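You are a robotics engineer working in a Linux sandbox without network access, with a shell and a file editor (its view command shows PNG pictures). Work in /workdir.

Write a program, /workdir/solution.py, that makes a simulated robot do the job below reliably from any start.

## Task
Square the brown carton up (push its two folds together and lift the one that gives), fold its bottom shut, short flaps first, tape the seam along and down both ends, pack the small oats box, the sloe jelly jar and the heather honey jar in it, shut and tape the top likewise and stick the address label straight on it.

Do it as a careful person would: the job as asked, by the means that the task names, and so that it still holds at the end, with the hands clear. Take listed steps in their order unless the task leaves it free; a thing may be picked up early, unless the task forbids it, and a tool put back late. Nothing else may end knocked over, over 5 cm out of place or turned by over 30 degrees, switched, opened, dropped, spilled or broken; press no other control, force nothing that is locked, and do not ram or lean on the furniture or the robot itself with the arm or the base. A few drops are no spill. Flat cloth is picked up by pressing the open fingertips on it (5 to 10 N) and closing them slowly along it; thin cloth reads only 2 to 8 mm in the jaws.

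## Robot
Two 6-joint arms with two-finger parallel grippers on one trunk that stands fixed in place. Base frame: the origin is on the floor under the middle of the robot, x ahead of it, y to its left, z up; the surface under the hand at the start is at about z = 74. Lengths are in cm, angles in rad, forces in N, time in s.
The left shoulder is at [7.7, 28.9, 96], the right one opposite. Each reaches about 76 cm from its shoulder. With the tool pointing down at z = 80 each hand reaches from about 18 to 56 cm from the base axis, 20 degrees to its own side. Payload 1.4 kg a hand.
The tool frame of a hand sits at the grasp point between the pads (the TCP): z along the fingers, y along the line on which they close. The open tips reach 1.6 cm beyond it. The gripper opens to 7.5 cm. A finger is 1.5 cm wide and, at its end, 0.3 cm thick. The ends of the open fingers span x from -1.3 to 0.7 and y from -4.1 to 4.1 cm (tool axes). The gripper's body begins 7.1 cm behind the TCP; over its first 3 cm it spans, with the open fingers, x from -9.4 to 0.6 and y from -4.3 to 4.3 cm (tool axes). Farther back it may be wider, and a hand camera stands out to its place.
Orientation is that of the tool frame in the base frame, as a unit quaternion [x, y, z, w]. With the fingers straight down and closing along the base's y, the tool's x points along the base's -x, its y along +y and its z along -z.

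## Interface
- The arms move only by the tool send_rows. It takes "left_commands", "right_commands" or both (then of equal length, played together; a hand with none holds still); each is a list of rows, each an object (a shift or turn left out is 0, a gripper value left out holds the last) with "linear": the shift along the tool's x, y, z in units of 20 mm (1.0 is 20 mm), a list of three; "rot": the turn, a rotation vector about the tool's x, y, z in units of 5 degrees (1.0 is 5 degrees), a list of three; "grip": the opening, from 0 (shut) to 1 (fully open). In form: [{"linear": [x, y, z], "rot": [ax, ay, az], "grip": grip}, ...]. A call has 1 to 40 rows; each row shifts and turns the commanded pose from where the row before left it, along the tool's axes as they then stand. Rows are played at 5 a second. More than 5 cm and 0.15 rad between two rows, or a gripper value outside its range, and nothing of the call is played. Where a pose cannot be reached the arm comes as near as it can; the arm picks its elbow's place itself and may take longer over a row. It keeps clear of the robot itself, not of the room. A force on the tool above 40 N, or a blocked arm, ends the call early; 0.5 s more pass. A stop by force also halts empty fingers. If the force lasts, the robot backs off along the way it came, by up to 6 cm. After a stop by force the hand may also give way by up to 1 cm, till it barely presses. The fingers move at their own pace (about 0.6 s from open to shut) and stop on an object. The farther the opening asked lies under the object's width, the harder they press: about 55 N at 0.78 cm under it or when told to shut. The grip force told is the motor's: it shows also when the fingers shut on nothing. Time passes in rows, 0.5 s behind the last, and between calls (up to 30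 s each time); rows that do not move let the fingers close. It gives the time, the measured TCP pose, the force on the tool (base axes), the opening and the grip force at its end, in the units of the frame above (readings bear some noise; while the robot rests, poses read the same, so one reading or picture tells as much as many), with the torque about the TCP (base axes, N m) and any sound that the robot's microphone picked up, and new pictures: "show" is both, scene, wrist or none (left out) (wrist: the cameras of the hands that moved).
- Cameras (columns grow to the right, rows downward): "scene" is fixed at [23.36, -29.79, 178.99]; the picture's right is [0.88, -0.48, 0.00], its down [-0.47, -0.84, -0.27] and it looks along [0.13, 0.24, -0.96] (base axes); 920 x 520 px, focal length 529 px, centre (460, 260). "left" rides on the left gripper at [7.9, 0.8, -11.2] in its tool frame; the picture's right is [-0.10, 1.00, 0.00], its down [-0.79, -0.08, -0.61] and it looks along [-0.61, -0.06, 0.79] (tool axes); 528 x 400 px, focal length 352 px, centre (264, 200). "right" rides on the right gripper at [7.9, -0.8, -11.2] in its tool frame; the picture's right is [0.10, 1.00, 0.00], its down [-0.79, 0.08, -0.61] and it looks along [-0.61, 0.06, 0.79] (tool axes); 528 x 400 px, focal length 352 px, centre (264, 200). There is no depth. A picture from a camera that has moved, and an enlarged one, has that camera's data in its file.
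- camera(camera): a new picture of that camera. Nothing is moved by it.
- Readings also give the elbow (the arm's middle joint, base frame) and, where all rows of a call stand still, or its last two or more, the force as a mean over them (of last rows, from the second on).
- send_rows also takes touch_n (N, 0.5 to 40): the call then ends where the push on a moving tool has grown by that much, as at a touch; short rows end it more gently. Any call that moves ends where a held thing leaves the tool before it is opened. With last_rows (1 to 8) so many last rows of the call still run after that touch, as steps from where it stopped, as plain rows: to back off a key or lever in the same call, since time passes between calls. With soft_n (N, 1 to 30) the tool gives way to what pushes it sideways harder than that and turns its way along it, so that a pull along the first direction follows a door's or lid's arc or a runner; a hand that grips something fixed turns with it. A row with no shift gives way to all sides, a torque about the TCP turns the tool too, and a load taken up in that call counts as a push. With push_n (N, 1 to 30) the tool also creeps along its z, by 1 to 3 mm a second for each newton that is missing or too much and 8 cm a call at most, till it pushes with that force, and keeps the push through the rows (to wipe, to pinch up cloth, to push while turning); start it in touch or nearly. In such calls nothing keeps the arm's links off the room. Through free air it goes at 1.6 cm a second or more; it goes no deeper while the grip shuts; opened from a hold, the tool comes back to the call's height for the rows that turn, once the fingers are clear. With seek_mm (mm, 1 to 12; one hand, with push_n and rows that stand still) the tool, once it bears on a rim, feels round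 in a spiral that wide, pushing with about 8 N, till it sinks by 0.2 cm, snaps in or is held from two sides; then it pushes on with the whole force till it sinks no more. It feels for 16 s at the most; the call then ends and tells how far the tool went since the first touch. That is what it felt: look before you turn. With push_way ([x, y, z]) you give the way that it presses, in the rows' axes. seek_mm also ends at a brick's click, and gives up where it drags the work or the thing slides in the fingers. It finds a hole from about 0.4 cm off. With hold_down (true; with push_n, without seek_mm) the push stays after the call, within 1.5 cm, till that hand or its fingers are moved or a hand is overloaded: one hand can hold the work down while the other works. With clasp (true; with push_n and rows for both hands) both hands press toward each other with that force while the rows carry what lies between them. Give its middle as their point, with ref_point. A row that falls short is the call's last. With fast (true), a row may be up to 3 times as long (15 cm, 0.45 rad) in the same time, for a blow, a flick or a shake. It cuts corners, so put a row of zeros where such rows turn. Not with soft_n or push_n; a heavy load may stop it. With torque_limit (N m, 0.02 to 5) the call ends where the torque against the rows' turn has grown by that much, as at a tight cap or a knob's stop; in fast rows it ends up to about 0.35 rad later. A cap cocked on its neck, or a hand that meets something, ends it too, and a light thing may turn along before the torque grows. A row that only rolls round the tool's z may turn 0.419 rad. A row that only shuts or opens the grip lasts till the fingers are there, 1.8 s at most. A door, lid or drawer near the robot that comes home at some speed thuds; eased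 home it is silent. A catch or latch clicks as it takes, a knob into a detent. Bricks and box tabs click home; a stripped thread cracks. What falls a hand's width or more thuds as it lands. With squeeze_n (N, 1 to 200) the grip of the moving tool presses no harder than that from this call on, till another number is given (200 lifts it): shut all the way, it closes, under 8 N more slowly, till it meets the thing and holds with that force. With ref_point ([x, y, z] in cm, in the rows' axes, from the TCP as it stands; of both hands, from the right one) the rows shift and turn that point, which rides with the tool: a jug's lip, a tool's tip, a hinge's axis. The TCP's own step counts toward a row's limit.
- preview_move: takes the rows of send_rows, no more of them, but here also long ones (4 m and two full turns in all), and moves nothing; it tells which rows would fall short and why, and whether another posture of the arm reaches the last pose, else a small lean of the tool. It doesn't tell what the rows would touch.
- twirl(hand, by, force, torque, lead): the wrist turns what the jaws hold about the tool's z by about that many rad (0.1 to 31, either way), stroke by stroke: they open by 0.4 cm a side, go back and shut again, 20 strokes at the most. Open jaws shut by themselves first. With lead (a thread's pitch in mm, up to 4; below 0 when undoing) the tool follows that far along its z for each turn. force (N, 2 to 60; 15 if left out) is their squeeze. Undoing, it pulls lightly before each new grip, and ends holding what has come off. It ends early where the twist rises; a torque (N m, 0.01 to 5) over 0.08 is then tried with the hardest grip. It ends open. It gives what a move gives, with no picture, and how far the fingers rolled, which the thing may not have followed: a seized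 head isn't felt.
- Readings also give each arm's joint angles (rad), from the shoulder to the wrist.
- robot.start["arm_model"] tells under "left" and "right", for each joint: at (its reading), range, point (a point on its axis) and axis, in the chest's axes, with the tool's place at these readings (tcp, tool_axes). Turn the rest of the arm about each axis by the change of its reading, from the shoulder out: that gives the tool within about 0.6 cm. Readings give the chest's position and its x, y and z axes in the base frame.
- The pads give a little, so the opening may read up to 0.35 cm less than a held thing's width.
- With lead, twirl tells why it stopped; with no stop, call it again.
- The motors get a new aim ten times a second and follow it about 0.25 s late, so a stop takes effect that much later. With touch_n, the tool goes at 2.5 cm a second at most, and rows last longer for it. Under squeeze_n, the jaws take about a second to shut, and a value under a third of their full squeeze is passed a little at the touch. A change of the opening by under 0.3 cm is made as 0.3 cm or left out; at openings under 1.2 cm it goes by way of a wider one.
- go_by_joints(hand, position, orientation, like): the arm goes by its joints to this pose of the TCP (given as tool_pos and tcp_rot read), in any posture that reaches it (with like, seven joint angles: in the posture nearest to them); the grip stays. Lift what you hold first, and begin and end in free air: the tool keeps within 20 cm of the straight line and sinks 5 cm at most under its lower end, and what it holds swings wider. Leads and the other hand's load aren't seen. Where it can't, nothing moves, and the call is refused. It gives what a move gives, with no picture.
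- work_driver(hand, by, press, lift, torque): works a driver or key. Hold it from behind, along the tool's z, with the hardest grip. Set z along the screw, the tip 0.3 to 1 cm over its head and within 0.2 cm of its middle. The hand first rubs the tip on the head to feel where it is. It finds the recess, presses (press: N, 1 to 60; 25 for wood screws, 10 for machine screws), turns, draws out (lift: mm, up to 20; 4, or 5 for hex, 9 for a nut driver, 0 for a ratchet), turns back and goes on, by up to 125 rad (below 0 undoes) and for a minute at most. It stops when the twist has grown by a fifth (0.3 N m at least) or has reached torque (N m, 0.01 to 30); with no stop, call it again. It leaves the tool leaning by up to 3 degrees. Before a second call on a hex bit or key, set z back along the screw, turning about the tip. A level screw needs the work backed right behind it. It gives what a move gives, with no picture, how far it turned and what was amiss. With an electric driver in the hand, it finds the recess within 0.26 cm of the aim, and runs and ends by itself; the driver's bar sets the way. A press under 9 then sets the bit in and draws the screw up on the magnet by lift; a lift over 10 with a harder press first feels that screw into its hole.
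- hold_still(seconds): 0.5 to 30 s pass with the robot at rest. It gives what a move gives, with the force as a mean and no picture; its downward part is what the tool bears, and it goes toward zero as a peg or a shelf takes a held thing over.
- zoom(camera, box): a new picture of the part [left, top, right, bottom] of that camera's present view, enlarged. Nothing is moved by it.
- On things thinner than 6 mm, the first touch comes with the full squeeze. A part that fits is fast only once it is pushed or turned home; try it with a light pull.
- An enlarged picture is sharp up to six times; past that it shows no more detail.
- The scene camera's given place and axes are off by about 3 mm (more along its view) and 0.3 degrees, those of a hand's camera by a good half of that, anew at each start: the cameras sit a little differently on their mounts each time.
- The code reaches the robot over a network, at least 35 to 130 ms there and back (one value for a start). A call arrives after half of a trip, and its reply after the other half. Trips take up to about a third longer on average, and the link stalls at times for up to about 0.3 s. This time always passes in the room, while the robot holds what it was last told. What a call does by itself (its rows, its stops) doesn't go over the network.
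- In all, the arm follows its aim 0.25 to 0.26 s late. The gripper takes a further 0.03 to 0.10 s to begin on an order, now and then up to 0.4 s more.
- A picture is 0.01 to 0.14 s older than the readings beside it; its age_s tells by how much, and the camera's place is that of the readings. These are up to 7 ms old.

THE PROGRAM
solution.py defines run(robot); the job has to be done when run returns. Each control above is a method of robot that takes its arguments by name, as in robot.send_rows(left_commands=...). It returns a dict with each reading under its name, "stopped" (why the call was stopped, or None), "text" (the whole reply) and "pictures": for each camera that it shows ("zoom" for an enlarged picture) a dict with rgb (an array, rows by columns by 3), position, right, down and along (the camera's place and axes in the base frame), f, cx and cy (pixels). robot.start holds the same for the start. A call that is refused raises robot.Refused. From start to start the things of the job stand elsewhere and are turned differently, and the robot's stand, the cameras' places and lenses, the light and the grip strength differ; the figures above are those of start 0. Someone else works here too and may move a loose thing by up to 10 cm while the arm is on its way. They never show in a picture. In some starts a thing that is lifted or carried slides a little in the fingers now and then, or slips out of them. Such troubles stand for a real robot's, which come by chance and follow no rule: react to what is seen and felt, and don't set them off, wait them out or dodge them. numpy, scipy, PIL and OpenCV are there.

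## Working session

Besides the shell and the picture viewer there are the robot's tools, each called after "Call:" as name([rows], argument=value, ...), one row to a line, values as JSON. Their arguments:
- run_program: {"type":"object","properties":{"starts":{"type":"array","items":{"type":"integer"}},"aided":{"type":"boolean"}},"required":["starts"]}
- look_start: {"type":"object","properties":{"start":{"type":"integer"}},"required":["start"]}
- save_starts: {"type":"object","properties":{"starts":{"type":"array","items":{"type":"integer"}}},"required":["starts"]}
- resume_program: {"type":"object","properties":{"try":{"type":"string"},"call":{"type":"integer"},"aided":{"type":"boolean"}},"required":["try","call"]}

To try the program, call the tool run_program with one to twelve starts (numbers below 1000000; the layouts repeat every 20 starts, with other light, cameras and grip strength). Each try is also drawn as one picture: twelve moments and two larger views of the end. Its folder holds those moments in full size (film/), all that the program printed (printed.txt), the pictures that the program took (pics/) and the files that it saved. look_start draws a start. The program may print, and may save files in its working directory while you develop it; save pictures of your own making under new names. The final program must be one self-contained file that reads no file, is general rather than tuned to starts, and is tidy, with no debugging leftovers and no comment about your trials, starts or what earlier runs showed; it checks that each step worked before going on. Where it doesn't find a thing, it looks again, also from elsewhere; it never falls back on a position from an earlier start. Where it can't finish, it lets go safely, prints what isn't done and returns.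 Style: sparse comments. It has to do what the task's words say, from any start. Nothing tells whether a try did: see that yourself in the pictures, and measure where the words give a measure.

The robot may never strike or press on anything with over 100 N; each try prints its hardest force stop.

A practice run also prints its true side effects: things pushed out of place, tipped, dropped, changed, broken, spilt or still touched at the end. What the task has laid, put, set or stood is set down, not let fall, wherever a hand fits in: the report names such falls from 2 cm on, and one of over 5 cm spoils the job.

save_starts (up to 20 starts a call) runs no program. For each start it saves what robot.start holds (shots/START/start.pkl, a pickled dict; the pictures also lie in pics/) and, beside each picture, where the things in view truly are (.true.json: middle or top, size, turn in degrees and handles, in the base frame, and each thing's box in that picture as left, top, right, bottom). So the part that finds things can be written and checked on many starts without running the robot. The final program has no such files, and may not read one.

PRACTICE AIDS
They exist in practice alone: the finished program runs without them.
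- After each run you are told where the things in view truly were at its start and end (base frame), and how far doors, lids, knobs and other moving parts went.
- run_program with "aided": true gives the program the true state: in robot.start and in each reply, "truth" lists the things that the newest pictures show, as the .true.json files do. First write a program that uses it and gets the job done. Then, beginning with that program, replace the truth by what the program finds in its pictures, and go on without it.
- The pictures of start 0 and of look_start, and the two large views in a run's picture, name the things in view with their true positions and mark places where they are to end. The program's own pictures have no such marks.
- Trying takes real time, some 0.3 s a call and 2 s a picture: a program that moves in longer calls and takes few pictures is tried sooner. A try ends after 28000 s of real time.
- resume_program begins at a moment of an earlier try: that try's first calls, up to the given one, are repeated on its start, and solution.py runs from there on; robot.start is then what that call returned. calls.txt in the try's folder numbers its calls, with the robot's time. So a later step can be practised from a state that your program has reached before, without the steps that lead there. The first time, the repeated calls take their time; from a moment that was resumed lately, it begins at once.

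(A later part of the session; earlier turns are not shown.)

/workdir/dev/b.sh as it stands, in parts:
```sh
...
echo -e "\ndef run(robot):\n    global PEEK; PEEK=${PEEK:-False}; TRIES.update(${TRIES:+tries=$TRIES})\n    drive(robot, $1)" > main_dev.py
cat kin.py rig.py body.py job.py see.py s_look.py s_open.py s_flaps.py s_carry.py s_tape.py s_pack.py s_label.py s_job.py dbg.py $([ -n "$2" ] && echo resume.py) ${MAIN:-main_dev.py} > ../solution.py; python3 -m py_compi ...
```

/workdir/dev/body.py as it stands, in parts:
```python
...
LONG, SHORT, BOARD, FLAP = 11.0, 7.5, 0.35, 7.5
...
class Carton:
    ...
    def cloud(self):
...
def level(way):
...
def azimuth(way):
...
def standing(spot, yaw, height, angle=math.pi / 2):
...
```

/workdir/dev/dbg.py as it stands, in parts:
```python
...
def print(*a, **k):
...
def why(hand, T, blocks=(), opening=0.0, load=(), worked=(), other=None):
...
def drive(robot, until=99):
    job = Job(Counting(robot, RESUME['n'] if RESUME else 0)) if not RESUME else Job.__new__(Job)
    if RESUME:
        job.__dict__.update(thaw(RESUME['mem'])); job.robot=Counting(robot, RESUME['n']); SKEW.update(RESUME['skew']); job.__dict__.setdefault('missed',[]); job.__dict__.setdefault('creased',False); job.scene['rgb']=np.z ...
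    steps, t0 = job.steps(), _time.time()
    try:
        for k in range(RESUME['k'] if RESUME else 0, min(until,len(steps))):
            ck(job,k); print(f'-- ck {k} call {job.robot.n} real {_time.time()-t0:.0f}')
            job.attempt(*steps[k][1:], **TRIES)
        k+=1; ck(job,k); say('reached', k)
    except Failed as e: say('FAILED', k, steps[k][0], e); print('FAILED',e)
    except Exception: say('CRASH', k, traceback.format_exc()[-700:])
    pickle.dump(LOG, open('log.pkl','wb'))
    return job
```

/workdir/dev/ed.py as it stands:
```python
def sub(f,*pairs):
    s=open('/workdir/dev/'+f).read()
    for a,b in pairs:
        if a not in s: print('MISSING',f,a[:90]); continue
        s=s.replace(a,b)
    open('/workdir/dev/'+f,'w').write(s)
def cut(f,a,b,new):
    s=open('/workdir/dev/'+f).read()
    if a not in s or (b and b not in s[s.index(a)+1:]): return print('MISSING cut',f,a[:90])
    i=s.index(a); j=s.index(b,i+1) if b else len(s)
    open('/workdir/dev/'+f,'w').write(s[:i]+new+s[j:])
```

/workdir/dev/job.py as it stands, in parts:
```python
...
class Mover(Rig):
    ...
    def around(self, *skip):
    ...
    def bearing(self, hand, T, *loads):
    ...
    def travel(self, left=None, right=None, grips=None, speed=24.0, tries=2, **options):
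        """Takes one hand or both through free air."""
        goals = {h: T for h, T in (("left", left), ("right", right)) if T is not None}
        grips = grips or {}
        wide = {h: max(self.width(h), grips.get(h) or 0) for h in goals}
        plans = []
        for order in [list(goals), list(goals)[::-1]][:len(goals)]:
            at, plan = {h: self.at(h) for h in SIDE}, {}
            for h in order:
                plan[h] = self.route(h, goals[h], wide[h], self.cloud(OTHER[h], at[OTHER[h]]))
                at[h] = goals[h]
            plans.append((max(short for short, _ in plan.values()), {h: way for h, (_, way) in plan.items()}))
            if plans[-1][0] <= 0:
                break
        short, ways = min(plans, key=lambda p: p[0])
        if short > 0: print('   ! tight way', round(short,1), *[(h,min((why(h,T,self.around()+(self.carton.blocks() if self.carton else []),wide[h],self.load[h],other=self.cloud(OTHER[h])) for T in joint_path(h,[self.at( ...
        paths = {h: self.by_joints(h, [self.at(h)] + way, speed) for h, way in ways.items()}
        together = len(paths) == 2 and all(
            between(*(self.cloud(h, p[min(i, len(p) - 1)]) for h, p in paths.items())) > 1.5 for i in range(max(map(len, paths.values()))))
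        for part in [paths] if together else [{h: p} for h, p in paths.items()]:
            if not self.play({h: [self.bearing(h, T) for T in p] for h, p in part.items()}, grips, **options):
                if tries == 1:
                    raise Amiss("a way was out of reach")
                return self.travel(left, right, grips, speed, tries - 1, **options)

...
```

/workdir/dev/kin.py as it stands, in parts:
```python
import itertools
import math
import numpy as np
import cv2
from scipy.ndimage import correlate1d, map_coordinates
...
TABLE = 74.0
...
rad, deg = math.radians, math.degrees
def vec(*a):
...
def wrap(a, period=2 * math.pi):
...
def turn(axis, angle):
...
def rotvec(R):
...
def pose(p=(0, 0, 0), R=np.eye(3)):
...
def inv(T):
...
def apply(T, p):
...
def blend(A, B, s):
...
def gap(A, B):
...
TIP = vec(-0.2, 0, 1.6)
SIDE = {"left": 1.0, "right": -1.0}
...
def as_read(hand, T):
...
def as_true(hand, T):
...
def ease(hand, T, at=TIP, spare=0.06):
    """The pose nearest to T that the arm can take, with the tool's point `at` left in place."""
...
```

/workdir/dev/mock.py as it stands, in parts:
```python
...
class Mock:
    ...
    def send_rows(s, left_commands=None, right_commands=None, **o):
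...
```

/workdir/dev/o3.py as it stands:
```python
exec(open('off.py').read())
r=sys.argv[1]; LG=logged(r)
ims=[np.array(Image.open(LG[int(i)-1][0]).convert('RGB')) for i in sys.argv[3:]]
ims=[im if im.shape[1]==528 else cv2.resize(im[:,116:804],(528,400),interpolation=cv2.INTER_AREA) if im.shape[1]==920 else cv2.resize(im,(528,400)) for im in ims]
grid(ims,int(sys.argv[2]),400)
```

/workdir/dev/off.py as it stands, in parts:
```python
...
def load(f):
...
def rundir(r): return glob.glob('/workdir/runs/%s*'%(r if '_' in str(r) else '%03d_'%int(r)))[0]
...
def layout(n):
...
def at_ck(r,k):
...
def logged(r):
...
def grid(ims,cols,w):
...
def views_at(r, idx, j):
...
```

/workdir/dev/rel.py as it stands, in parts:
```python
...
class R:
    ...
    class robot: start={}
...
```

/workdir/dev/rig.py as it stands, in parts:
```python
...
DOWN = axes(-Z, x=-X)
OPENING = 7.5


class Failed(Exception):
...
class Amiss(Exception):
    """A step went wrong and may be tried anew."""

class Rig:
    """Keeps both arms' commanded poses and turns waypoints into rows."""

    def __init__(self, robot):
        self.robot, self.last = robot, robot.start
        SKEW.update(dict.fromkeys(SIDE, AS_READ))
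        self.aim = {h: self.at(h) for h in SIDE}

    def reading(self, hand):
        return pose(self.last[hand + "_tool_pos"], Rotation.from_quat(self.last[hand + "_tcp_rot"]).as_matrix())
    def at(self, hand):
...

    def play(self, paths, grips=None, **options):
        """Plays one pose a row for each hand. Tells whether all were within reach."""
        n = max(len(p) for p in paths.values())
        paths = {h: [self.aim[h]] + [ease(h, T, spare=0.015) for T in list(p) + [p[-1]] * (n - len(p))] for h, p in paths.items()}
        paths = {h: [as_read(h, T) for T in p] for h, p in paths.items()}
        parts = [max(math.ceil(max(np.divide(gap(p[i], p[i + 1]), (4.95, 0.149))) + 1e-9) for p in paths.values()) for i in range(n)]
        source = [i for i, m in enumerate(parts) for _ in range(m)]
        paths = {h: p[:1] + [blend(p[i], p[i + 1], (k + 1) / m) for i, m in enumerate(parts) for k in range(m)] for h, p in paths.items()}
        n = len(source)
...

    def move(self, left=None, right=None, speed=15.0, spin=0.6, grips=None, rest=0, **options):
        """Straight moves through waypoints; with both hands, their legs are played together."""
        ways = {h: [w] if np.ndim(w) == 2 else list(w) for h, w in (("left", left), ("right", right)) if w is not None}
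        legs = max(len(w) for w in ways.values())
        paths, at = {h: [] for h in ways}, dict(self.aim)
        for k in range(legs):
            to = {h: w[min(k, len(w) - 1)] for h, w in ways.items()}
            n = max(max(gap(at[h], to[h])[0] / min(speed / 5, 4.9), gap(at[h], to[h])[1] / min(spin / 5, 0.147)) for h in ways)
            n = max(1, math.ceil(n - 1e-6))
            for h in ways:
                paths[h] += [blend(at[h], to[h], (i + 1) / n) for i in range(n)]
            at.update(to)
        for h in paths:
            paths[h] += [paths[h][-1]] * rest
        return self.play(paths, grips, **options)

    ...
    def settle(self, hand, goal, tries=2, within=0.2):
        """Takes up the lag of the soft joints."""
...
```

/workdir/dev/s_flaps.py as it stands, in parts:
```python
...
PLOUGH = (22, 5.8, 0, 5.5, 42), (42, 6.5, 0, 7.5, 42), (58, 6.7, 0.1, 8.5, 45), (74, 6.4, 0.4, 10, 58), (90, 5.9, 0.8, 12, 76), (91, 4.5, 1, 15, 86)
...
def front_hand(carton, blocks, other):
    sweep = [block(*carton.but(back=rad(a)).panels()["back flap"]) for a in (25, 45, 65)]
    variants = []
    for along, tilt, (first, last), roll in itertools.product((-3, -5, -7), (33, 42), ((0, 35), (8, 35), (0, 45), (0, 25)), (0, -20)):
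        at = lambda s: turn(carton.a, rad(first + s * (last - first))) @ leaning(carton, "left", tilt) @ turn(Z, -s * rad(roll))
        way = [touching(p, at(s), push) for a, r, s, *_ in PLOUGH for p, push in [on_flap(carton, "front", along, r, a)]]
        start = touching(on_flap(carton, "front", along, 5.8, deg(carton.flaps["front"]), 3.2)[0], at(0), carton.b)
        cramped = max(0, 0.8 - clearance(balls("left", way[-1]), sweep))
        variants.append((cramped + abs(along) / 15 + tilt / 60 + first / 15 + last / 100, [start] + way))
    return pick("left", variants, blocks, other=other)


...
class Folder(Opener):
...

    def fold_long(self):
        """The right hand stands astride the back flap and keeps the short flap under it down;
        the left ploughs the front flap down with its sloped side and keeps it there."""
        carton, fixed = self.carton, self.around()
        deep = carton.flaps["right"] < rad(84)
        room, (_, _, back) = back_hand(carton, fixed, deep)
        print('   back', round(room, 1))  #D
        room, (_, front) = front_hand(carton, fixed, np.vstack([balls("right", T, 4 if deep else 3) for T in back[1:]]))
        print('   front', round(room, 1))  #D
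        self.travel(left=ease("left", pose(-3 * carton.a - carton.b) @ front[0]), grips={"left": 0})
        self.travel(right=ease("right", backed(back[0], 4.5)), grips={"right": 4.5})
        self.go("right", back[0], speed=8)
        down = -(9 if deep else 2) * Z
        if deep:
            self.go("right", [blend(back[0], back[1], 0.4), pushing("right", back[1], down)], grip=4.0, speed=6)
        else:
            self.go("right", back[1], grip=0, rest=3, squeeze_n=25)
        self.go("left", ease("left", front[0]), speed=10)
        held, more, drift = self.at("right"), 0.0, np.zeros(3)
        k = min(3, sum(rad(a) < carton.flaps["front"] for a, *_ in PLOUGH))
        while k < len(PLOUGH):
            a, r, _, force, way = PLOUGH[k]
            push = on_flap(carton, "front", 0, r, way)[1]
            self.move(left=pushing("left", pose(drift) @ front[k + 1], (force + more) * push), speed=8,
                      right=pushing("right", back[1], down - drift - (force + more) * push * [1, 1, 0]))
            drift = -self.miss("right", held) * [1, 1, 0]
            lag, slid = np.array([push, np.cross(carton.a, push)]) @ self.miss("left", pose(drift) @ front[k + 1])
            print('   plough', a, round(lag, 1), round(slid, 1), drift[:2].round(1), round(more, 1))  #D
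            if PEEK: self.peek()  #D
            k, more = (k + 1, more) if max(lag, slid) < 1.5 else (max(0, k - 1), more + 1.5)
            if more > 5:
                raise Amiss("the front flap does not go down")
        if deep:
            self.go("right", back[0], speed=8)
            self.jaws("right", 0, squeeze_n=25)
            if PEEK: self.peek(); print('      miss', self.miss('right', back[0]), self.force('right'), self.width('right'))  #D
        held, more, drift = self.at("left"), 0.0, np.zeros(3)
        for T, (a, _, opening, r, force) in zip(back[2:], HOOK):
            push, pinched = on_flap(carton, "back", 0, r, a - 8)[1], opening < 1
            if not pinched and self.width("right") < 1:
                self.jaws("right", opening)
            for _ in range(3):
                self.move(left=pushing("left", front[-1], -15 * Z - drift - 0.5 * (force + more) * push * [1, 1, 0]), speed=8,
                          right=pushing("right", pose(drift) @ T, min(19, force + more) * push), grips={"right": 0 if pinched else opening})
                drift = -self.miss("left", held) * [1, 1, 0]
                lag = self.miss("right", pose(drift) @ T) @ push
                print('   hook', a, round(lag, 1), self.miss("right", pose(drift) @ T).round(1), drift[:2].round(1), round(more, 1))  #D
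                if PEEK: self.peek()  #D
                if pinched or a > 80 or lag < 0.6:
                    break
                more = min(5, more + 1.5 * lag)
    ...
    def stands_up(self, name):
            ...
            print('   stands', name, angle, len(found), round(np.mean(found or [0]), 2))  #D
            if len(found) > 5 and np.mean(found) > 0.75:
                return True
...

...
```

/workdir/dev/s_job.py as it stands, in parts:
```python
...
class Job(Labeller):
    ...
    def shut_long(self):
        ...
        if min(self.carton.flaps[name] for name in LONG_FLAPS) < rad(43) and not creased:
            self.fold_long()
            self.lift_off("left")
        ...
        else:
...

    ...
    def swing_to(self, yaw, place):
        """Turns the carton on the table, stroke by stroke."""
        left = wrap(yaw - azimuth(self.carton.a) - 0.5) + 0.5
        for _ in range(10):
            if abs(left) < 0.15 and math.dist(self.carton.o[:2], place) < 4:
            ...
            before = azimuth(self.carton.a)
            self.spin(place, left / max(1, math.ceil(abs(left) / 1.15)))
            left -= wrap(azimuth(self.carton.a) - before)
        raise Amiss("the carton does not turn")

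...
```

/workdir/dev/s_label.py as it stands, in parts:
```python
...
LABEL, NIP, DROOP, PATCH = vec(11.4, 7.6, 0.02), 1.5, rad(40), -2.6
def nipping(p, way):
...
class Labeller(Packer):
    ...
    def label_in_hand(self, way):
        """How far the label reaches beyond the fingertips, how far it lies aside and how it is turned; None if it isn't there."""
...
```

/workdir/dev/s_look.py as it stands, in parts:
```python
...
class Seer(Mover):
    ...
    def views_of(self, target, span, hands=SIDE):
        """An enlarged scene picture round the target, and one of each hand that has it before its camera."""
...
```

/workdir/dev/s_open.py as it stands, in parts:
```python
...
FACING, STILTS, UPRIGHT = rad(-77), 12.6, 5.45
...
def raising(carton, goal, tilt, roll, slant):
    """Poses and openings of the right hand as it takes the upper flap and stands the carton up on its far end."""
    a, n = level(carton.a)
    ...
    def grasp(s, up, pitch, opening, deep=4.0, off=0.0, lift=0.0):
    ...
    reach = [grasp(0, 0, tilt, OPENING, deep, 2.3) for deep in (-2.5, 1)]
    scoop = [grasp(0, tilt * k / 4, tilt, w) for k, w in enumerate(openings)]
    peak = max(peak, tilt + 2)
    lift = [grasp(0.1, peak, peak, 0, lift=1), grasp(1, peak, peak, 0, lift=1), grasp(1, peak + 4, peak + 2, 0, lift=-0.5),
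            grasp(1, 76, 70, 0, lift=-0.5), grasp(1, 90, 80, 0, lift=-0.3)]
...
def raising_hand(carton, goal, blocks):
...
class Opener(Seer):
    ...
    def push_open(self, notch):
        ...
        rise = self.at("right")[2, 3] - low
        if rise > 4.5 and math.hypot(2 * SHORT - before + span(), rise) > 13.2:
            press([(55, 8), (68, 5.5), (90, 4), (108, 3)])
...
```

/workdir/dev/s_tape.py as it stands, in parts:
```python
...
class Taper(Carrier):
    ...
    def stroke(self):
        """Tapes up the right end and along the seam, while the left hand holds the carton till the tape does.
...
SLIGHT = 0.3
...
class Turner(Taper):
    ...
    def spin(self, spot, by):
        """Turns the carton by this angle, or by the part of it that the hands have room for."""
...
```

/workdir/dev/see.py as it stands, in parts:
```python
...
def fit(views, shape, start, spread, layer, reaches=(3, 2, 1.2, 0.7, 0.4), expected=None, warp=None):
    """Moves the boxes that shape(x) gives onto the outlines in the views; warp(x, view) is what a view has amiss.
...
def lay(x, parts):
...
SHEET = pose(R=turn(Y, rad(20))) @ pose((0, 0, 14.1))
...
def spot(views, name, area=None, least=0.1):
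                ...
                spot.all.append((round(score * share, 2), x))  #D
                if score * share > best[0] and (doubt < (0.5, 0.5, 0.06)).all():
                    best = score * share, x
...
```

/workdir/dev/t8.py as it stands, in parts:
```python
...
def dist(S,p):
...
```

```bash
cd /workdir/dev; head -12 kin.py; cat > p1.py <<'E'
from ed import *
cut('rig.py','    def play(self','    def move(self','''    def play(self, paths, grips=None, spare=2, **options):
        """Plays one pose a row for each hand, and goes on after a row that falls only a little short. Tells whether it got to the end."""
        n = max(len(p) for p in paths.values())
        paths = {h: [self.aim[h]] + [ease(h, T, spare=0.015) for T in list(p) + [p[-1]] * (n - len(p))] for h, p in paths.items()}
        paths = {h: [as_read(h, T) for T in p] for h, p in paths.items()}
        parts = [max(math.ceil(max(np.divide(gap(p[i], p[i + 1]), (4.95, 0.149))) + 1e-9) for p in paths.values()) for i in range(n)]
        paths = {h: p[:1] + [blend(p[i], p[i + 1], (k + 1) / m) for i, m in enumerate(parts) for k in range(m)] for h, p in paths.items()}
        done = 0
        while done < sum(parts):
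            call = {h + "_commands": rows(path[done:done + 41], (grips or {}).get(h)) for h, path in paths.items()}
            self.last = self.robot.send_rows(**call, **options)
            short = {h: (int(row), float(cm)) for h, row, cm in FELL_SHORT.findall(self.last["text"]) if h in paths}
            done = min(sum(parts), done + min((row for row, _ in short.values()), default=40))
            for h, (_, cm) in short.items():
                paths[h][done] = blend(paths[h][done], paths[h][done - 1], min(1, cm / (gap(*paths[h][done - 1:done + 1])[0] + 0.3)))
            self.aim.update({h: as_true(h, path[done]) for h, path in paths.items()})
            self.adrift |= set(short)
            if short or self.last["stopped"]: print('   ! stop', self.last['time'], str(self.last["stopped"] or '')[:110], [l[:5]+l[55:170] for l in self.last['text'].split('\\n') if 'reach' in l or 'leant' in l][:1])  #D
            if 'heard' in self.last['text']: print('   ~', [l for l in self.last['text'].split('\\n') if 'heard' in l])  #D
            if "commanded pose is now the measured one" in self.last["text"]:
                self.aim, self.adrift = {h: self.at(h) for h in SIDE}, set()
            if self.last["stopped"]:
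                raise Amiss(self.last["stopped"])
            if short:
                if not spare or max(cm for _, cm in short.values()) > 0.8:
                    return False
                return done == sum(parts) or self.play({h: [as_true(h, T) for T in p[done + 1:]] for h, p in paths.items()}, grips, spare - 1, **options)
        return True

    def anchor(self, hand, T):
        """Sets the commanded pose anew, in free air: after a row has fallen short it is known only roughly."""
        read = as_read(hand, T)
        try:
            self.last = self.robot.go_by_joints(hand=hand, position=read[:3, 3].tolist(), like=list(self.last[hand + "_joint angles"]),
                                                orientation=Rotation.from_matrix(read[:3, :3]).as_quat().tolist())
        except self.robot.Refused:
            print('   ! anchor refused')  #D
            return
        print('   anchored', hand, round(gap(self.at(hand), T)[0], 1), self.last['stopped'])  #D
        if self.last["stopped"]:
            self.aim = {h: self.at(h) for h in SIDE}
            raise Amiss(self.last["stopped"])
        self.aim[hand] = T
        self.adrift.discard(hand)

''')
sub('rig.py',('''OPENING = 7.5
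''','''OPENING = 7.5
FELL_SHORT = re.compile(r"(left|right) hand out of reach.*?row (\\d+).*?short by ([\\d.]+) cm")
'''),('''class Rig:
''','''def rows(path, opening):
    grip = {} if opening is None else {"grip": float(np.clip(opening / OPENING, 0, 1))}
    steps = [inv(A) @ B for A, B in zip(path, path[1:])]
    return [{"linear": (step[:3, 3] / 2).tolist(), "rot": (rotvec(step[:3, :3]) / rad(5)).tolist(), **grip} for step in steps]


class Rig:
'''),('''        self.aim = {h: self.at(h) for h in SIDE}

    def reading''','''        self.aim, self.adrift = {h: self.at(h) for h in SIDE}, set()

    def reading'''))
sub('kin.py',('import math\n','import math\nimport re\n'))
sub('job.py',('''        grips = grips or {}
        wide =''','''        grips = grips or {}
        for h in self.adrift & set(goals):
            self.anchor(h, self.bearing(h, ease(h, self.at(h))))
        wide ='''))
sub('dbg.py',("job.__dict__.setdefault('missed',[]);","job.__dict__.setdefault('missed',[]); job.__dict__.setdefault('adrift',set());"))
sub('see.py',('(0.5, 0.5, 0.06)','(0.5, 0.5, 0.11)'))
sub('s_open.py',('if rise > 4.5 and math.hypot(2 * SHORT - before + span(), rise) > 13.2:','if rise > 4.5 and before - span() < 8.8:'))
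sub('s_job.py',('''            self.spin(place, left / max(1, math.ceil(abs(left) / 1.15)))
''','''            astray = math.dist(self.carton.o[:2], place) > 3.5 and abs(left) > SLIGHT and not astray
            self.spin(place, 0 if astray else left / max(1, math.ceil(abs(left) / 1.15)))
'''),('''        left = wrap(yaw - azimuth(self.carton.a) - 0.5) + 0.5
''','''        left, astray = wrap(yaw - azimuth(self.carton.a) - 0.5) + 0.5, False
'''),('"""Turns the carton on the table, stroke by stroke."""','"""Turns the carton on the table, stroke by stroke; where it has strayed, it is first shifted back."""'),
('self.fold_long()','self.fold_long(deep=bool(self.packed) or self.carton.flaps["right"] < rad(84))'))
sub('s_flaps.py',('def fold_long(self):','def fold_long(self, deep):'),('''        deep = carton.flaps["right"] < rad(84)
''',''),('''        held, more, drift = self.at("right"), 0.0, np.zeros(3)
        k = min(3, sum(rad(a) < carton.flaps["front"] for a, *_ in PLOUGH))
''','''        k, held, more, drift = 0, self.at("right"), 0.0, np.zeros(3)
'''),('if max(lag, slid) < 1.5 else','if lag < 1.5 and slid + min(0, lag) < 1.8 else'),
('5.8, deg(carton.flaps["front"]), 3.2)','5.8, min(10, deg(carton.flaps["front"])), 3.2)'),
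('''min(19, force + more) * push), grips={"right": 0 if pinched else opening})''','''min(19, force + more) * push), grips={"right": 0 if pinched else opening})'''),
('''-15 * Z - drift - 0.5 * (force + more) * push * [1, 1, 0]), speed=8,''','''-15 * Z - drift - 0.5 * (force + more) * push * [1, 1, 0]), speed=8, spin=0.35,'''),
('if len(found) > 5 and np.mean(found) > 0.75:','if len(found) > 7 and np.mean(found) > 0.92:'))
E
python3 p1.py; ./b.sh 20; cat s_label.py; grep -A40 "^-- ck 19" ../runs/143_start108/log.txt | cut -c1-200
```

```text
import itertools
import math
import numpy as np
import cv2
from scipy.ndimage import correlate1d, map_coordinates
from scipy.optimize import least_squares
from scipy.spatial.transform import Rotation

TABLE = 74.0
X, Y, Z = np.eye(3)
rad, deg = math.radians, math.degrees

built


# ---------------------------------------------------------------- the label

LABEL, NIP, DROOP, PATCH = vec(11.4, 7.6, 0.02), 1.5, rad(40), -2.6


def nipping(p, way):
    return tip(p, axes(way * math.cos(rad(30)) - Z * math.sin(rad(30)), x=np.cross(way, Z)))


def label_grasp(x):
    way = heading(x[2])
    return nipping(apply(on_table(x), (NIP - LABEL[0] / 2, 0, 7.5)), way), way


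class Labeller(Packer):
    sticky = stuck = False

    def clear_feeder(self):
        """Shifts the carton aside if it stands where the hand has to go for the label."""
        T, way = label_grasp(self.places["label"])
        swept = np.vstack([balls("left", ease("left", pose(up * Z - back * way) @ T), 5.0) for back, up in ((0, 0), (4, 1), (10, 8))])
        for _ in range(4):
            c = self.carton
            print('   feeder room', round(clearance(swept, c.blocks()), 1))  #D
            if clearance(swept, c.blocks()) > 0.5:
                break
            place = self.site(*c.o[:2], lambda p: clearance(swept, c.but(standing(p, FACING, UPRIGHT).T).blocks()) > 2.5)
            self.spin(place, np.clip(wrap(FACING - azimuth(c.a)), -SLIGHT, SLIGHT))
            self.park()
            self.look(bend=0.01)

    def take_label(self):
        for _ in range(4):
            before = self.places["label"]
            self.clear_feeder()
            T, way = label_grasp(before)
            near = ease("left", pose(Z - 4 * way) @ T)
            self.travel(left=ease("left", backed(near, 0, 3)), grips={"left": 5.0})
            self.go("left", near, speed=8)
            self.settle("left", near, tries=1)
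            self.find("label", "left")
            if np.abs((self.places["label"] - before) * (1, 1, 10)).max() < 2:
                break
            self.rise(5, ["left"])
        T, way = label_grasp(self.places["label"])
        T = ease("left", T)
        self.go("left", pose(-2.5 * way) @ T, grip=3.0, speed=5)
        self.go("left", T, speed=4)
        self.settle("left", T, tries=1, within=0.4)
        self.jaws("left", 0, squeeze_n=20)
        self.sticky = True
        show(self, 'nipped', ('left',))  #D
        T = self.at("left")
        self.go("left", [ease("left", pose(up * Z - back * way) @ T) for back, up in ((1, 1.5), (3, 3), (6, 5), (10, 8))], speed=4)

    def label_in_hand(self, way):
        """How far the label reaches beyond the fingertips, how far it lies aside and how it is turned; None if it isn't there."""
        p = apply(self.at("left"), TIP)
        shape = lambda x: [(pose(p + x[3] * Z, turn(Z, azimuth(way)) @ turn(Y, x[4]) @ turn(Z, x[2])) @ pose((x[0] - LABEL[0] / 2, x[1], 0)), LABEL)]
        x, doubt, share = fit(self.views_of(p + 4 * way, 36, []), shape, (LABEL[0] - NIP, 0, 0, 0, DROOP), (0.7, 1, 0.15, 0.3, 0.2), "white", (2, 1.2, 0.7, 0.4))
        print('   label in hand', x, round(share, 2), doubt)  #D
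        return x[:3] if share > 0.25 else None

    def on_patch(self, a, b, up):
        c = self.carton
        return c.o + a * c.a + (b + PATCH) * c.b + (HINGE["front"] + BOARD + up) * Z

    def dab(self, a, b, up, force=0):
        return pushing("right", touching(self.on_patch(a, b, up), leaning(self.carton, "right", 25), -Z), -force * Z)

    def lay_label(self):
        """The far end goes down first; a right fingertip holds it while the left hand draws off."""
        reach, aside, skew = LABEL[0] - NIP, 0.0, 0.0

        def arc(angle):
            p = self.on_patch(LABEL[0] / 2 - reach * math.cos(rad(angle)), -aside, reach * math.sin(rad(angle)) + 0.4)
            return ease("left", nipping(p, turn(Z, -skew) @ self.carton.a))
        for _ in range(3):
            before = self.carton
            self.travel(left=ease("left", backed(arc(45), 0, 4)))
            self.settle("left", ease("left", backed(arc(45), 0, 4)), tries=1)
            seen = self.label_in_hand(level(self.at("left")[:3, 2])[0])
            if seen is None:
                self.sticky = False
                raise Amiss("the label is not in the fingers")
            if gap(before.T, self.look(hands=["right"], loose=1.0, bend=0.01).T)[0] < 2:
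                break
        reach, aside, skew = seen
        for angle in (52, 42, 32, 20, 10, 0):
            self.go("left", arc(angle) @ inv(self.at("left")) @ self.aim["left"], speed=4)
        self.sticky, self.stuck = False, True
        self.travel(right=self.dab(3.5, 0, 4), grips={"right": 0})
        self.go("right", [self.dab(*step) for step in ((3.5, 0, 0.5), (3.5, 0, 0, 6), (3.5, 0, 1.5), (0.5, 0, 1.5), (0.5, 0, 0, 6))], speed=5)
        self.go("left", backed(self.aim["left"], 0, 0.5), grip=1.3, rest=3)
        self.go("left", [pose(up * Z - back * self.carton.a) @ self.aim["left"] for back, up in ((4, 0), (9, 4))], speed=4)
        self.park("left")
        self.go("right", self.dab(0.5, 0, 2.5), speed=7)

    def press_label(self):
        way = []
        for a, b in ((-2, 0), (-4.6, -2.4), (-4.6, 2.4), (0, 2.4), (0, -2.4), (4.6, -2.4), (4.6, 2.4)):
            way += [self.dab(a, b, 1.8), self.dab(a, b, 0, 6), self.dab(a, b, 1.8)]
        self.travel(right=self.dab(-2, 0, 2.5), grips={"right": 0})
        self.go("right", way + [self.dab(4.6, 2.4, 5)], speed=7)
        self.park("right")

    def label_on_top(self):
        """The label's place on the carton's top and its turn from the seam, or None."""
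        c = self.glance(bend=0.01) or self.carton
        shape = lambda x: [(c.T @ pose((x[0], x[1], HINGE["front"] + BOARD), turn(Z, x[2])), LABEL)]
        x, _, share = fit(self.views, shape, (0, PATCH, 0), (3, 3, 0.3), "white")
        print('   label on top', x, round(share, 2))  #D
        return x if share > 0.3 else None
-- ck 19 call 805 real 1799
== label () t1180
   look#347 slr [0.51] d0.12 o[ 39.3 -12.5  79.2] yaw-85 th92 err[0.  0.1] 0 th-1 flaps 90 90 90 91 / 90 90 90 90
   feeder room -2.0
   spin 8 1 1.8
   look#350 slr [0.66] d0.17 o[ 39.3 -12.5  79.2] yaw-85 th92 err[0.1 0. ] 0 th-1 flaps 90 90 90 91 / 90 90 90 90
   look#353 slr [0.7] d0.17 o[ 41.6 -21.9  79.2] yaw-79 th92 err[ 0.1 -0. ] 0 th-1 flaps 90 90 90 91 / 90 90 90 90
   look#356 slr [0.5] d0.12 o[ 41.6 -21.9  79.2] yaw-79 th92 err[ 0.2 -0.1] 0 th-1 flaps 90 90 90 91 / 90 90 90 90
   feeder room 1.7
   found label k0 0.38 true[59.7 12.2 81.5] yaw-55.0 tilt0 err[ 0.3 -0.1] 0
   [1220.0] nipped | l [55.2  8.9 81.9] e[-0.1  0.1 -0.1] r1.0 F[-1 -1  1] w0.02
   label in hand [ 9.91 -0.    0.    0.02  0.63] 0.29 [0.7  1.   0.15 0.3  0.03]
   look#362 slr [0.58] d0.15 o[ 41.6 -21.9  79.2] yaw-79 th92 err[-0.2 -0.4] 1 th0 flaps 90 90 90 91 / 90 90 90 90
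   look#365 slr [0.53] d0.12 o[ 41.6 -21.9  79.2] yaw-79 th92 err[ 0.1 -0.1] 0 th-0 flaps 90 90 90 91 / 90 90 90 90
   label on top [-0.43 -1.89  0.18] 0.46
```

```bash
cd /workdir/dev; grep -h "label in hand\|label on top" ../runs/14*/log.txt | cut -c1-110; python3 - <<'E'
exec(open('off.py').read())
LG=logged('143_start108'); print([(i+1,l['cam'],round(l['last']['time'])) for i,(f,l) in enumerate(LG)][-14:])
ims=[np.array(Image.open(LG[i-1][0]).convert('RGB')) for i in (359,360,361,len(LG)-2)]
ims=[im if im.shape[1]==528 else cv2.resize(im[:,116:804],(528,400),interpolation=cv2.INTER_AREA) for im in ims]
grid(ims,2,528)
E
```

```text
   label in hand [ 9.89 -0.34  0.19  0.02  0.64] 0.82 [0.67 0.17 0.03 0.3  0.04]
   label on top [ 0.54 -2.47 -0.02] 0.58
   label in hand [10.08 -0.09  0.02  0.01  0.69] 0.95 [0.2  0.18 0.03 0.3  0.03]
   label on top [ 0.14 -2.86 -0.03] 0.56
   label in hand [ 9.63 -0.07 -0.   -0.01  0.73] 0.86 [0.47 0.25 0.04 0.29 0.03]
   label on top [ 0.32 -2.93  0.  ] 0.81
   label in hand [10.41  0.56  0.04 -0.02  0.7 ] 0.95 [0.24 0.12 0.02 0.29 0.04]
   label on top [ 0.27 -2.7  -0.03] 0.68
   label in hand [9.9 0.  0.  0.  0.7] 0.0 [0.7  1.   0.15 0.3  0.2 ]
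   label in hand [9.9 0.  0.  0.  0.7] 0.0 [0.7  1.   0.15 0.3  0.2 ]
   label in hand [9.9 0.  0.  0.  0.7] 0.0 [0.7  1.   0.15 0.3  0.2 ]
   label in hand [9.9 0.  0.  0.  0.7] 0.0 [0.7  1.   0.15 0.3  0.2 ]
   label in hand [9.9 0.  0.  0.  0.7] 0.0 [0.7  1.   0.15 0.3  0.2 ]
   label in hand [9.9 0.  0.  0.  0.7] 0.0 [0.7  1.   0.15 0.3  0.2 ]
   label in hand [9.9 0.  0.  0.  0.7] 0.0 [0.7  1.   0.15 0.3  0.2 ]
   label in hand [9.9 0.  0.  0.  0.7] 0.0 [0.7  1.   0.15 0.3  0.2 ]
   label in hand [10.06  0.26  0.02  0.05  0.67] 0.94 [0.45 0.14 0.02 0.29 0.03]
   label in hand [ 9.86 -0.   -0.   -0.03  0.7 ] 0.67 [0.63 1.   0.14 0.23 0.02]
   label on top [-0.44 -2.55  0.01] 0.65
   label in hand [9.54 0.43 0.24 0.03 0.91] 0.9 [0.66 0.16 0.03 0.3  0.06]
   label on top [-1.5  -2.78  0.  ] 0.7
   label in hand [ 9.51 -0.24  0.01 -0.07  0.72] 0.84 [0.5  0.23 0.04 0.28 0.02]
   label on top [-0.16 -2.78 -0.01] 0.54
   label in hand [9.93 0.51 0.   0.03 0.62] 0.86 [0.65 0.16 0.03 0.3  0.05]
   label on top [ 0.33 -2.78 -0.03] 0.59
   label in hand [9.44 0.26 0.11 0.04 0.76] 0.86 [0.47 0.2  0.04 0.3  0.07]
   label on top [-0.62 -2.83 -0.  ] 0.75
   label in hand [ 9.81  0.42 -0.01  0.01  0.7 ] 0.92 [0.47 0.27 0.04 0.28 0.02]
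   label on top [-0.16 -3.14 -0.01] 0.77
   label in hand [ 9.91 -0.    0.    0.02  0.63] 0.29 [0.7  1.   0.15 0.3  0.03]
   label on top [-0.43 -1.89  0.18] 0.46
   label in hand [9.71 0.18 0.01 0.03 0.7 ] 0.94 [0.24 0.13 0.02 0.3  0.04]
   label on top [ 0.19 -2.71 -0.04] 0.71
[(352, 'left', 1202), (353, 'right', 1202), (354, 'scene', 1207), (355, 'left', 1207), (356, 'right', 1207), (357, 'scene', 1215), (358, 'left', 1215), (359, 'scene', 1229), (360, 'scene', 1229), (361, 'left', 1229), (362, 'right', 1229), (363, 'scene', 1270), (364, 'left', 1270), (365, 'right', 1270)]
```

View /workdir/pics/z.jpg

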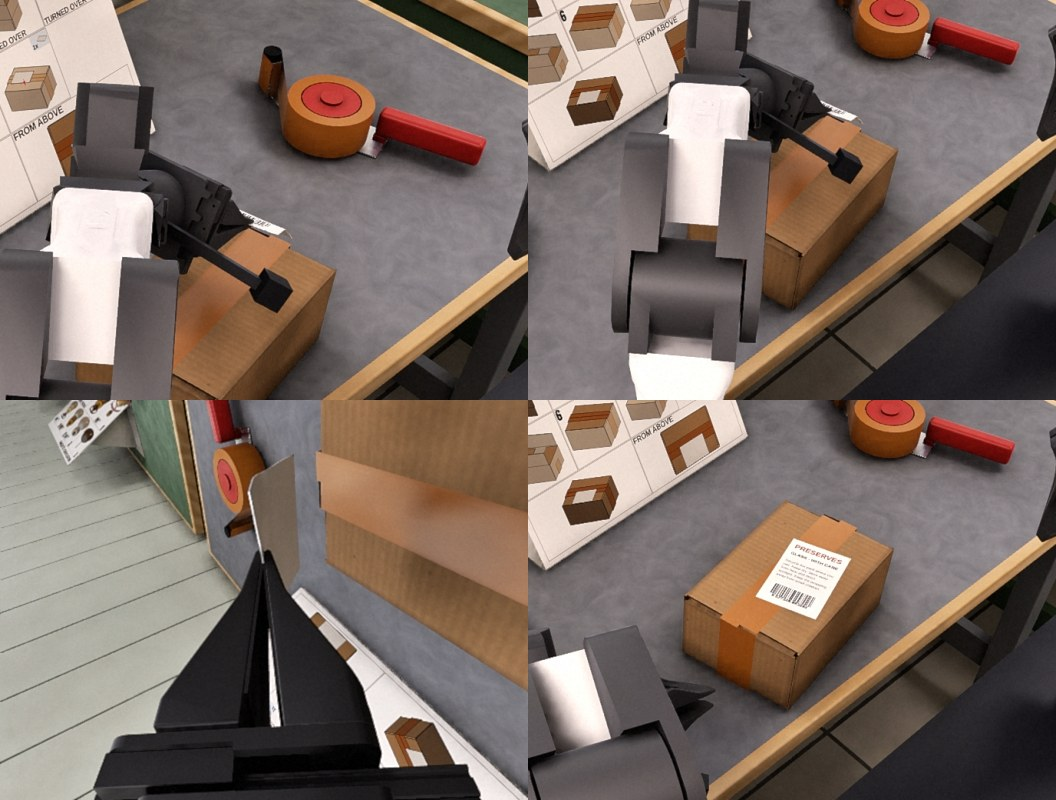

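```bash
cd /workdir/dev; cat > t14.py <<'E'
exec(open('off.py').read())
import re
for d in sorted(glob.glob('/workdir/runs/%s_start*'%sys.argv[1])):
    if not os.path.exists(d+'/log.pkl'): continue
    L=pickle.load(open(d+'/log.pkl','rb')); last={}; out=[]
    steps=[(int(m.group(2)),m.group(1)) for m in re.finditer(r'== (\w+) .* t(\d+)',open(d+'/log.txt').read())]
    for i,l in enumerate(L):
        for t in l['truth']:
            if 'leaflet' in t['name'] or 'feeder' in t['name'] or 'instr' in t['name']:
                p=np.r_[t['centre'][:2],t['yaw']/10]; k=t['name']
                if k in last and np.abs(p-last[k][0]).max()>0.6: out.append(f"{k[-7:]} {(p-last[k][0]).round(1)} t{last[k][1]:.0f}-{l['last']['time']:.0f} #{i+1} {[s for tt,s in steps if tt<=l['last']['time']-0.5][-1:]}")
                last[k]=p,l['last']['time']
    print(d[-7:],*out,sep=' ; ')
E
python3 t14.py '14[03]' | cut -c1-330
```

```text
start80
start81
start82
start84
start86
start87
start89
start90 ; leaflet [ 1.2 -0.1  0.2] t86-496 #140 ['tape_other_end']
start91 ; leaflet [0.8 0.2 0.2] t119-1386 #393 ['tape_other_end'] ; leaflet [1.5 0.3 0.1] t1386-1414 #417 ['tape_other_end']
start92
start94
start96
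tart101
tart102
tart103
tart105 ; leaflet [3.7 0.6 0.1] t94-963 #255 ['turn_round']
tart107
tart108
tart112
tart113
tart115
tart116
tart117
tart119
```

```bash
cd /workdir/dev; cat > t15.py <<'E'
exec(open('off.py').read())
import re
r=sys.argv[1]; j=at_ck(r,2); LG=logged(r); j.robot=None
steps=[(int(m.group(2)),m.group(1)) for m in re.finditer(r'== (\w+) .* t(\d+)',open(rundir(r)+'/log.txt').read())]
x0=j.places['leaflet']; print(x0); last=x0; out=[]
for i,(f,l) in enumerate(LG):
    if l['cam']=='scene' and i>20:
        v=views_at(r,[i+1],j)[0]
        x,d,s=fit([v],lambda x: lay(x,[(SHEET,vec(0.1,42,28.2))]),last,(2,0.5,0.05),'white',(4,3,2,1.2,0.7,0.4))
        if s>0.5 and d[0]<0.4:
            if abs(x[0]-last[0])>0.6: print(i+1,round(l['last']['time']),[s for tt,s in steps if tt<=l['last']['time']-0.5][-1:],x.round(2),'prev seen',prev)
            last=x; prev=(i+1,round(l['last']['time']))
E
python3 t15.py 143_start105; python3 t15.py 140_start90; python3 -c "
exec(open('off.py').read()); print(layout(5).places,layout(10).places)"
```

```text
[ 53.97 -31.73   0.01]
50 172 ['raise_tube'] [ 57.69 -31.29   0.02] prev seen (47, 145)
[ 54.19 -33.96  -0.03]
50 172 ['raise_tube'] [ 55.37 -34.34   0.  ] prev seen (47, 144)
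{'label': array([51.1 ,  2.1 ,  0.21]), 'sloe': array([21.3 ,  6.8 , -2.11]), 'honey': array([33.5 , 17.6 , -2.95]), 'oats': array([33.4 , -0.5 , -0.66]), 'gun': array([ 31.  , -68.5 ,   0.26]), 'leaflet': array([ 53.85, -31.6 ,   0.  ])} {'label': array([51.8 , -4.  ,  0.33]), 'sloe': array([26.6 , -3.3 , -1.78]), 'honey': array([25.5 ,  7.6 , -0.86]), 'oats': array([37.  , 12.7 ,  2.69]), 'gun': array([ 29.6 , -66.8 ,   0.03]), 'leaflet': array([ 53.46, -34.06,  -0.03])}
```

```bash
cd /workdir/dev; for r in 143_start105 140_start90; do grep -A12 "^-- ck 3" ../runs/$r/log.txt | cut -c1-140 | head -9; grep "sites\|place " ../runs/$r/log.txt | tail -3;  done; python3 o3.py 143_start105 3 45 46 47 48 49 50; cat > t16.py <<'E'
exec(open('off.py').read())
for r in ('143_start105','140_start90'):
    j=at_ck(r,3); c=j.carton; goal=standing(j.bench,FACING,STILTS,c.angle)
    room,(_,_,(reach,scoop,lift))=raising_hand(c,goal,j.around())
    print(r,room,c.cloud()[:,0].max(),goal.cloud()[:,0].max(),[why('right',T,j.things['leaflet'],0) for T in reach+lift]); print([T[:3,3].round(1) for T in [scoop[-1]]+lift])
E
python3 t16.py
```

```text
-- ck 3 call 94 real 172
== raise_tube () t138
   look#46 slr [0.62] d0.09 o[ 35.3 -24.4  81.7] yaw-78 th76 err[-0.   0.5] 1 th-1 flaps 0 0 1 -0 / -0 -0 1 -1
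   stand room 1.7
   look#49 slr [0.61] d0.10 o[ 35.3 -24.4  81.7] yaw-78 th76 err[-0.4  0.3] 1 th-1 flaps 0 0 1 -0 / -0 0 2 -1
   [157.8] pinch | r [ 47.2 -25.1 101.3] e[-0.7 -0.2 -0.2] r1.1 F[-3  0 -1] w0.30
   look#52 slr [0.53 0.04] d0.11 o[ 37.3 -14.6  86.6] yaw-80 th73 err[-0.   0.2] 1 th1 flaps 0 1 1 0 / 2 1 -1 3
-- ck 4 call 113 real 213
== square () t172
   place 0.3 [ 35.5 -17.5] -81 False
   place 0.2 [ 32.67 -19.69] -74 True
   place 0.9 [ 35.5 -17.5] -72 False
-- ck 3 call 95 real 161
== raise_tube () t134
   look#46 slr [0.51] d0.11 o[ 35.5 -35.5  81.5] yaw-86 th73 err[ 0.3 -0. ] 1 th2 flaps -0 0 -0 1 / -0 0 0 1
   stand room 1.9
   look#49 slr [0.55] d0.13 o[ 35.5 -35.5  81.5] yaw-86 th73 err[0.6 0.1] 1 th2 flaps -0 0 -0 1 / 0 1 -0 2
   [156.5] pinch | r [ 47.4 -37.2 101.3] e[-0.7  0.2 -0.3] r1.0 F[-3  0  0] w0.29
   look#52 slr [0.6  0.11] d0.10 o[ 33.5 -15.3  86.6] yaw-78 th82 err[0.5 0.2] 0 th1 flaps 0 0 1 1 / 1 1 0 4
-- ck 4 call 114 real 209
== square () t172
   place 0.4 [ 30.5 -25. ] -108 False
   place 2.0 [ 29.44 -24.73] -105 True
   place 0.4 [ 35.5 -30. ] -81 False
143_start105 1.7653082665585522 50.16321257784662 46.6381965717381 ['self:1.8', 'self:2.7', 'b(59,-31):14.5', 'stand:12.3', 'stand:13.2', 'stand:13.2', 'b(59,-31):11.8']
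[array([ 47.9, -24.9, 101.5]), array([ 46.6, -24.2, 102.2]), array([ 30.4, -19.4, 102.2]), array([ 32.3, -18.9, 100.7]), array([ 39.3, -17.3,  99.3]), array([ 45.2, -15.9,  96.5])]
140_start90 1.912516287713518 49.59155999493579 43.636022943456915 ['self:2.0', 'self:1.9', 'stand:14.6', 'stand:8.7', 'stand:11.0', 'stand:12.3', 'stand:12.4']
[array([ 48.2, -37.3, 101.5]), array([ 46.7, -35.5, 102.3]), array([ 27.2, -19.4, 102.3]), array([ 29.2, -18.9, 100.7]), array([ 36.1, -17.3,  99.3]), array([ 42.1, -15.9,  96.5])]
```

View /workdir/pics/z.jpg

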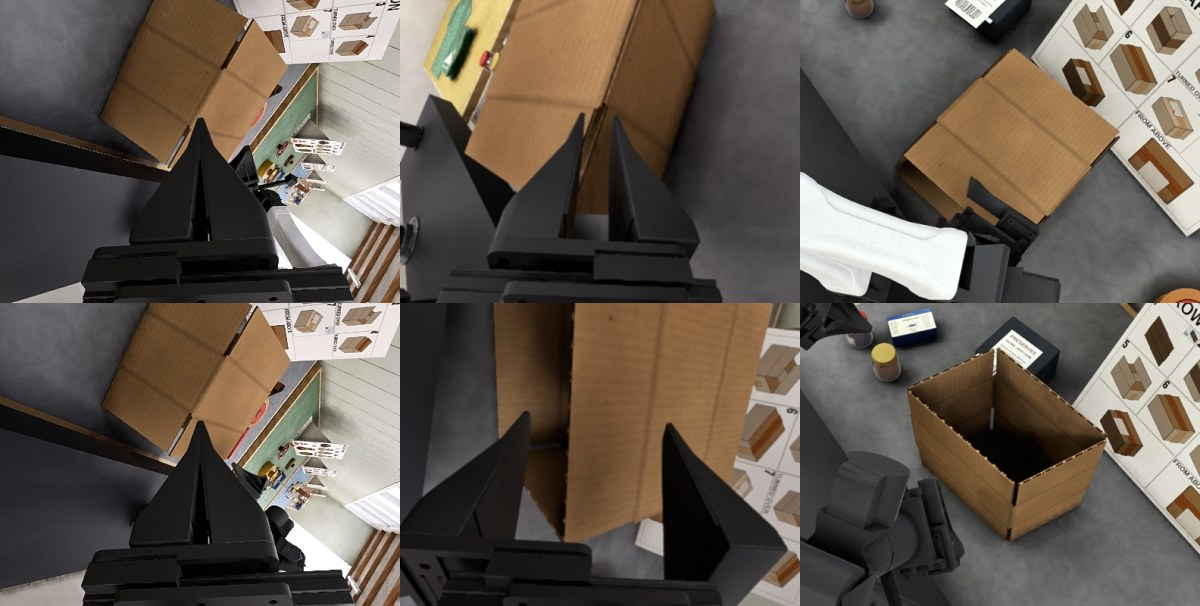

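```bash
cd /workdir/dev; cat > p1.py <<'E'
from ed import *
sub('s_open.py',('scoop = [grasp(0, tilt * k / 4, tilt, w) for k, w in enumerate(openings)]','scoop = [grasp(k ** 3 / 640, tilt * k / 4, tilt, w) for k, w in enumerate(openings)]'),
 ('grasp(0.1, peak, peak, 0, lift=1)','grasp(0.3, peak, peak, 0, lift=1)'),
 ('stands the carton up on its far end."""','stands the carton up on its far end, drawing that end in."""'))
cut('s_label.py','    def label_in_hand','    def on_patch','''    def label_in_hand(self):
        """How far the label reaches beyond the fingertips, how far it lies aside and how it is turned."""
        found = []
        for y in (-3, -12, 5):
            T = ease("left", nipping(vec(self.carton.o[0] - 3, y, TABLE + 22), self.carton.a))
            self.travel(left=T)
            self.settle("left", T, tries=1)
            p, way = apply(self.at("left"), TIP), level(self.at("left")[:3, 2])[0]
            shape = lambda x: [(pose(p + x[3] * Z, turn(Z, azimuth(way)) @ turn(Y, x[4]) @ turn(Z, x[2])) @ pose((x[0] - LABEL[0] / 2, x[1], 0)), LABEL)]
            x, doubt, share = fit(self.views_of(p + 4 * way, 36, []), shape, (LABEL[0] - NIP, 0, 0, 0, DROOP), (0.7, 1, 0.15, 0.3, 0.2), "white", (2, 1.2, 0.7, 0.4))
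            print('   label in hand', x, round(share, 2), doubt)  #D
            found += [(doubt[2], x[:3])] * (share > 0.25)
            if share > 0.5 and doubt[2] < 0.05:
                break
        if not found:
            self.sticky = False
            raise Amiss("the label is not in the fingers")
        return min(found, key=lambda f: f[0])[1]

''')
sub('s_label.py',('reach, aside, skew = LABEL[0] - NIP, 0.0, 0.0','reach, aside, skew = self.label_in_hand()'),
('''            seen = self.label_in_hand(level(self.at("left")[:3, 2])[0])
            if seen is None:
                self.sticky = False
                raise Amiss("the label is not in the fingers")
''',''),('''        reach, aside, skew = seen
''',''),('* (share > 0.25)','if share > 0.25 else []'))
E
python3 p1.py; python3 - <<'E'
exec(open('off.py').read())
LG=logged('143_start101'); print([(i+1,l['cam'],round(l['last']['time'])) for i,(f,l) in enumerate(LG)][-11:])
print([t for t in LG[-1][1]['truth']+LG[-2][1]['truth']+LG[-3][1]['truth'] if 'honey' in t['name']][:1])
n=len(LG)
ims=[np.array(Image.open(LG[i-1][0]).convert('RGB')) for i in (n-9,n-8,n-6,n-4)]
ims=[im if im.shape[1]==528 else cv2.resize(im[:,116:804],(528,400),interpolation=cv2.INTER_AREA) for im in ims]
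grid(ims,2,480)
E
```

```text
[(218, 'left', 690), (219, 'scene', 722), (220, 'left', 722), (221, 'scene', 724), (222, 'left', 724), (223, 'scene', 725), (224, 'left', 725), (225, 'right', 725), (226, 'scene', 727), (227, 'left', 727), (228, 'right', 727)]
[{'name': 'heather honey jar', 'centre': [33.5, 10.6, 76.6], 'size': [5.2, 5.2, 6.2], 'yaw': -89.0, 'tilt': 90, 'foot_top_z': [72.9, 80.3]}]
```

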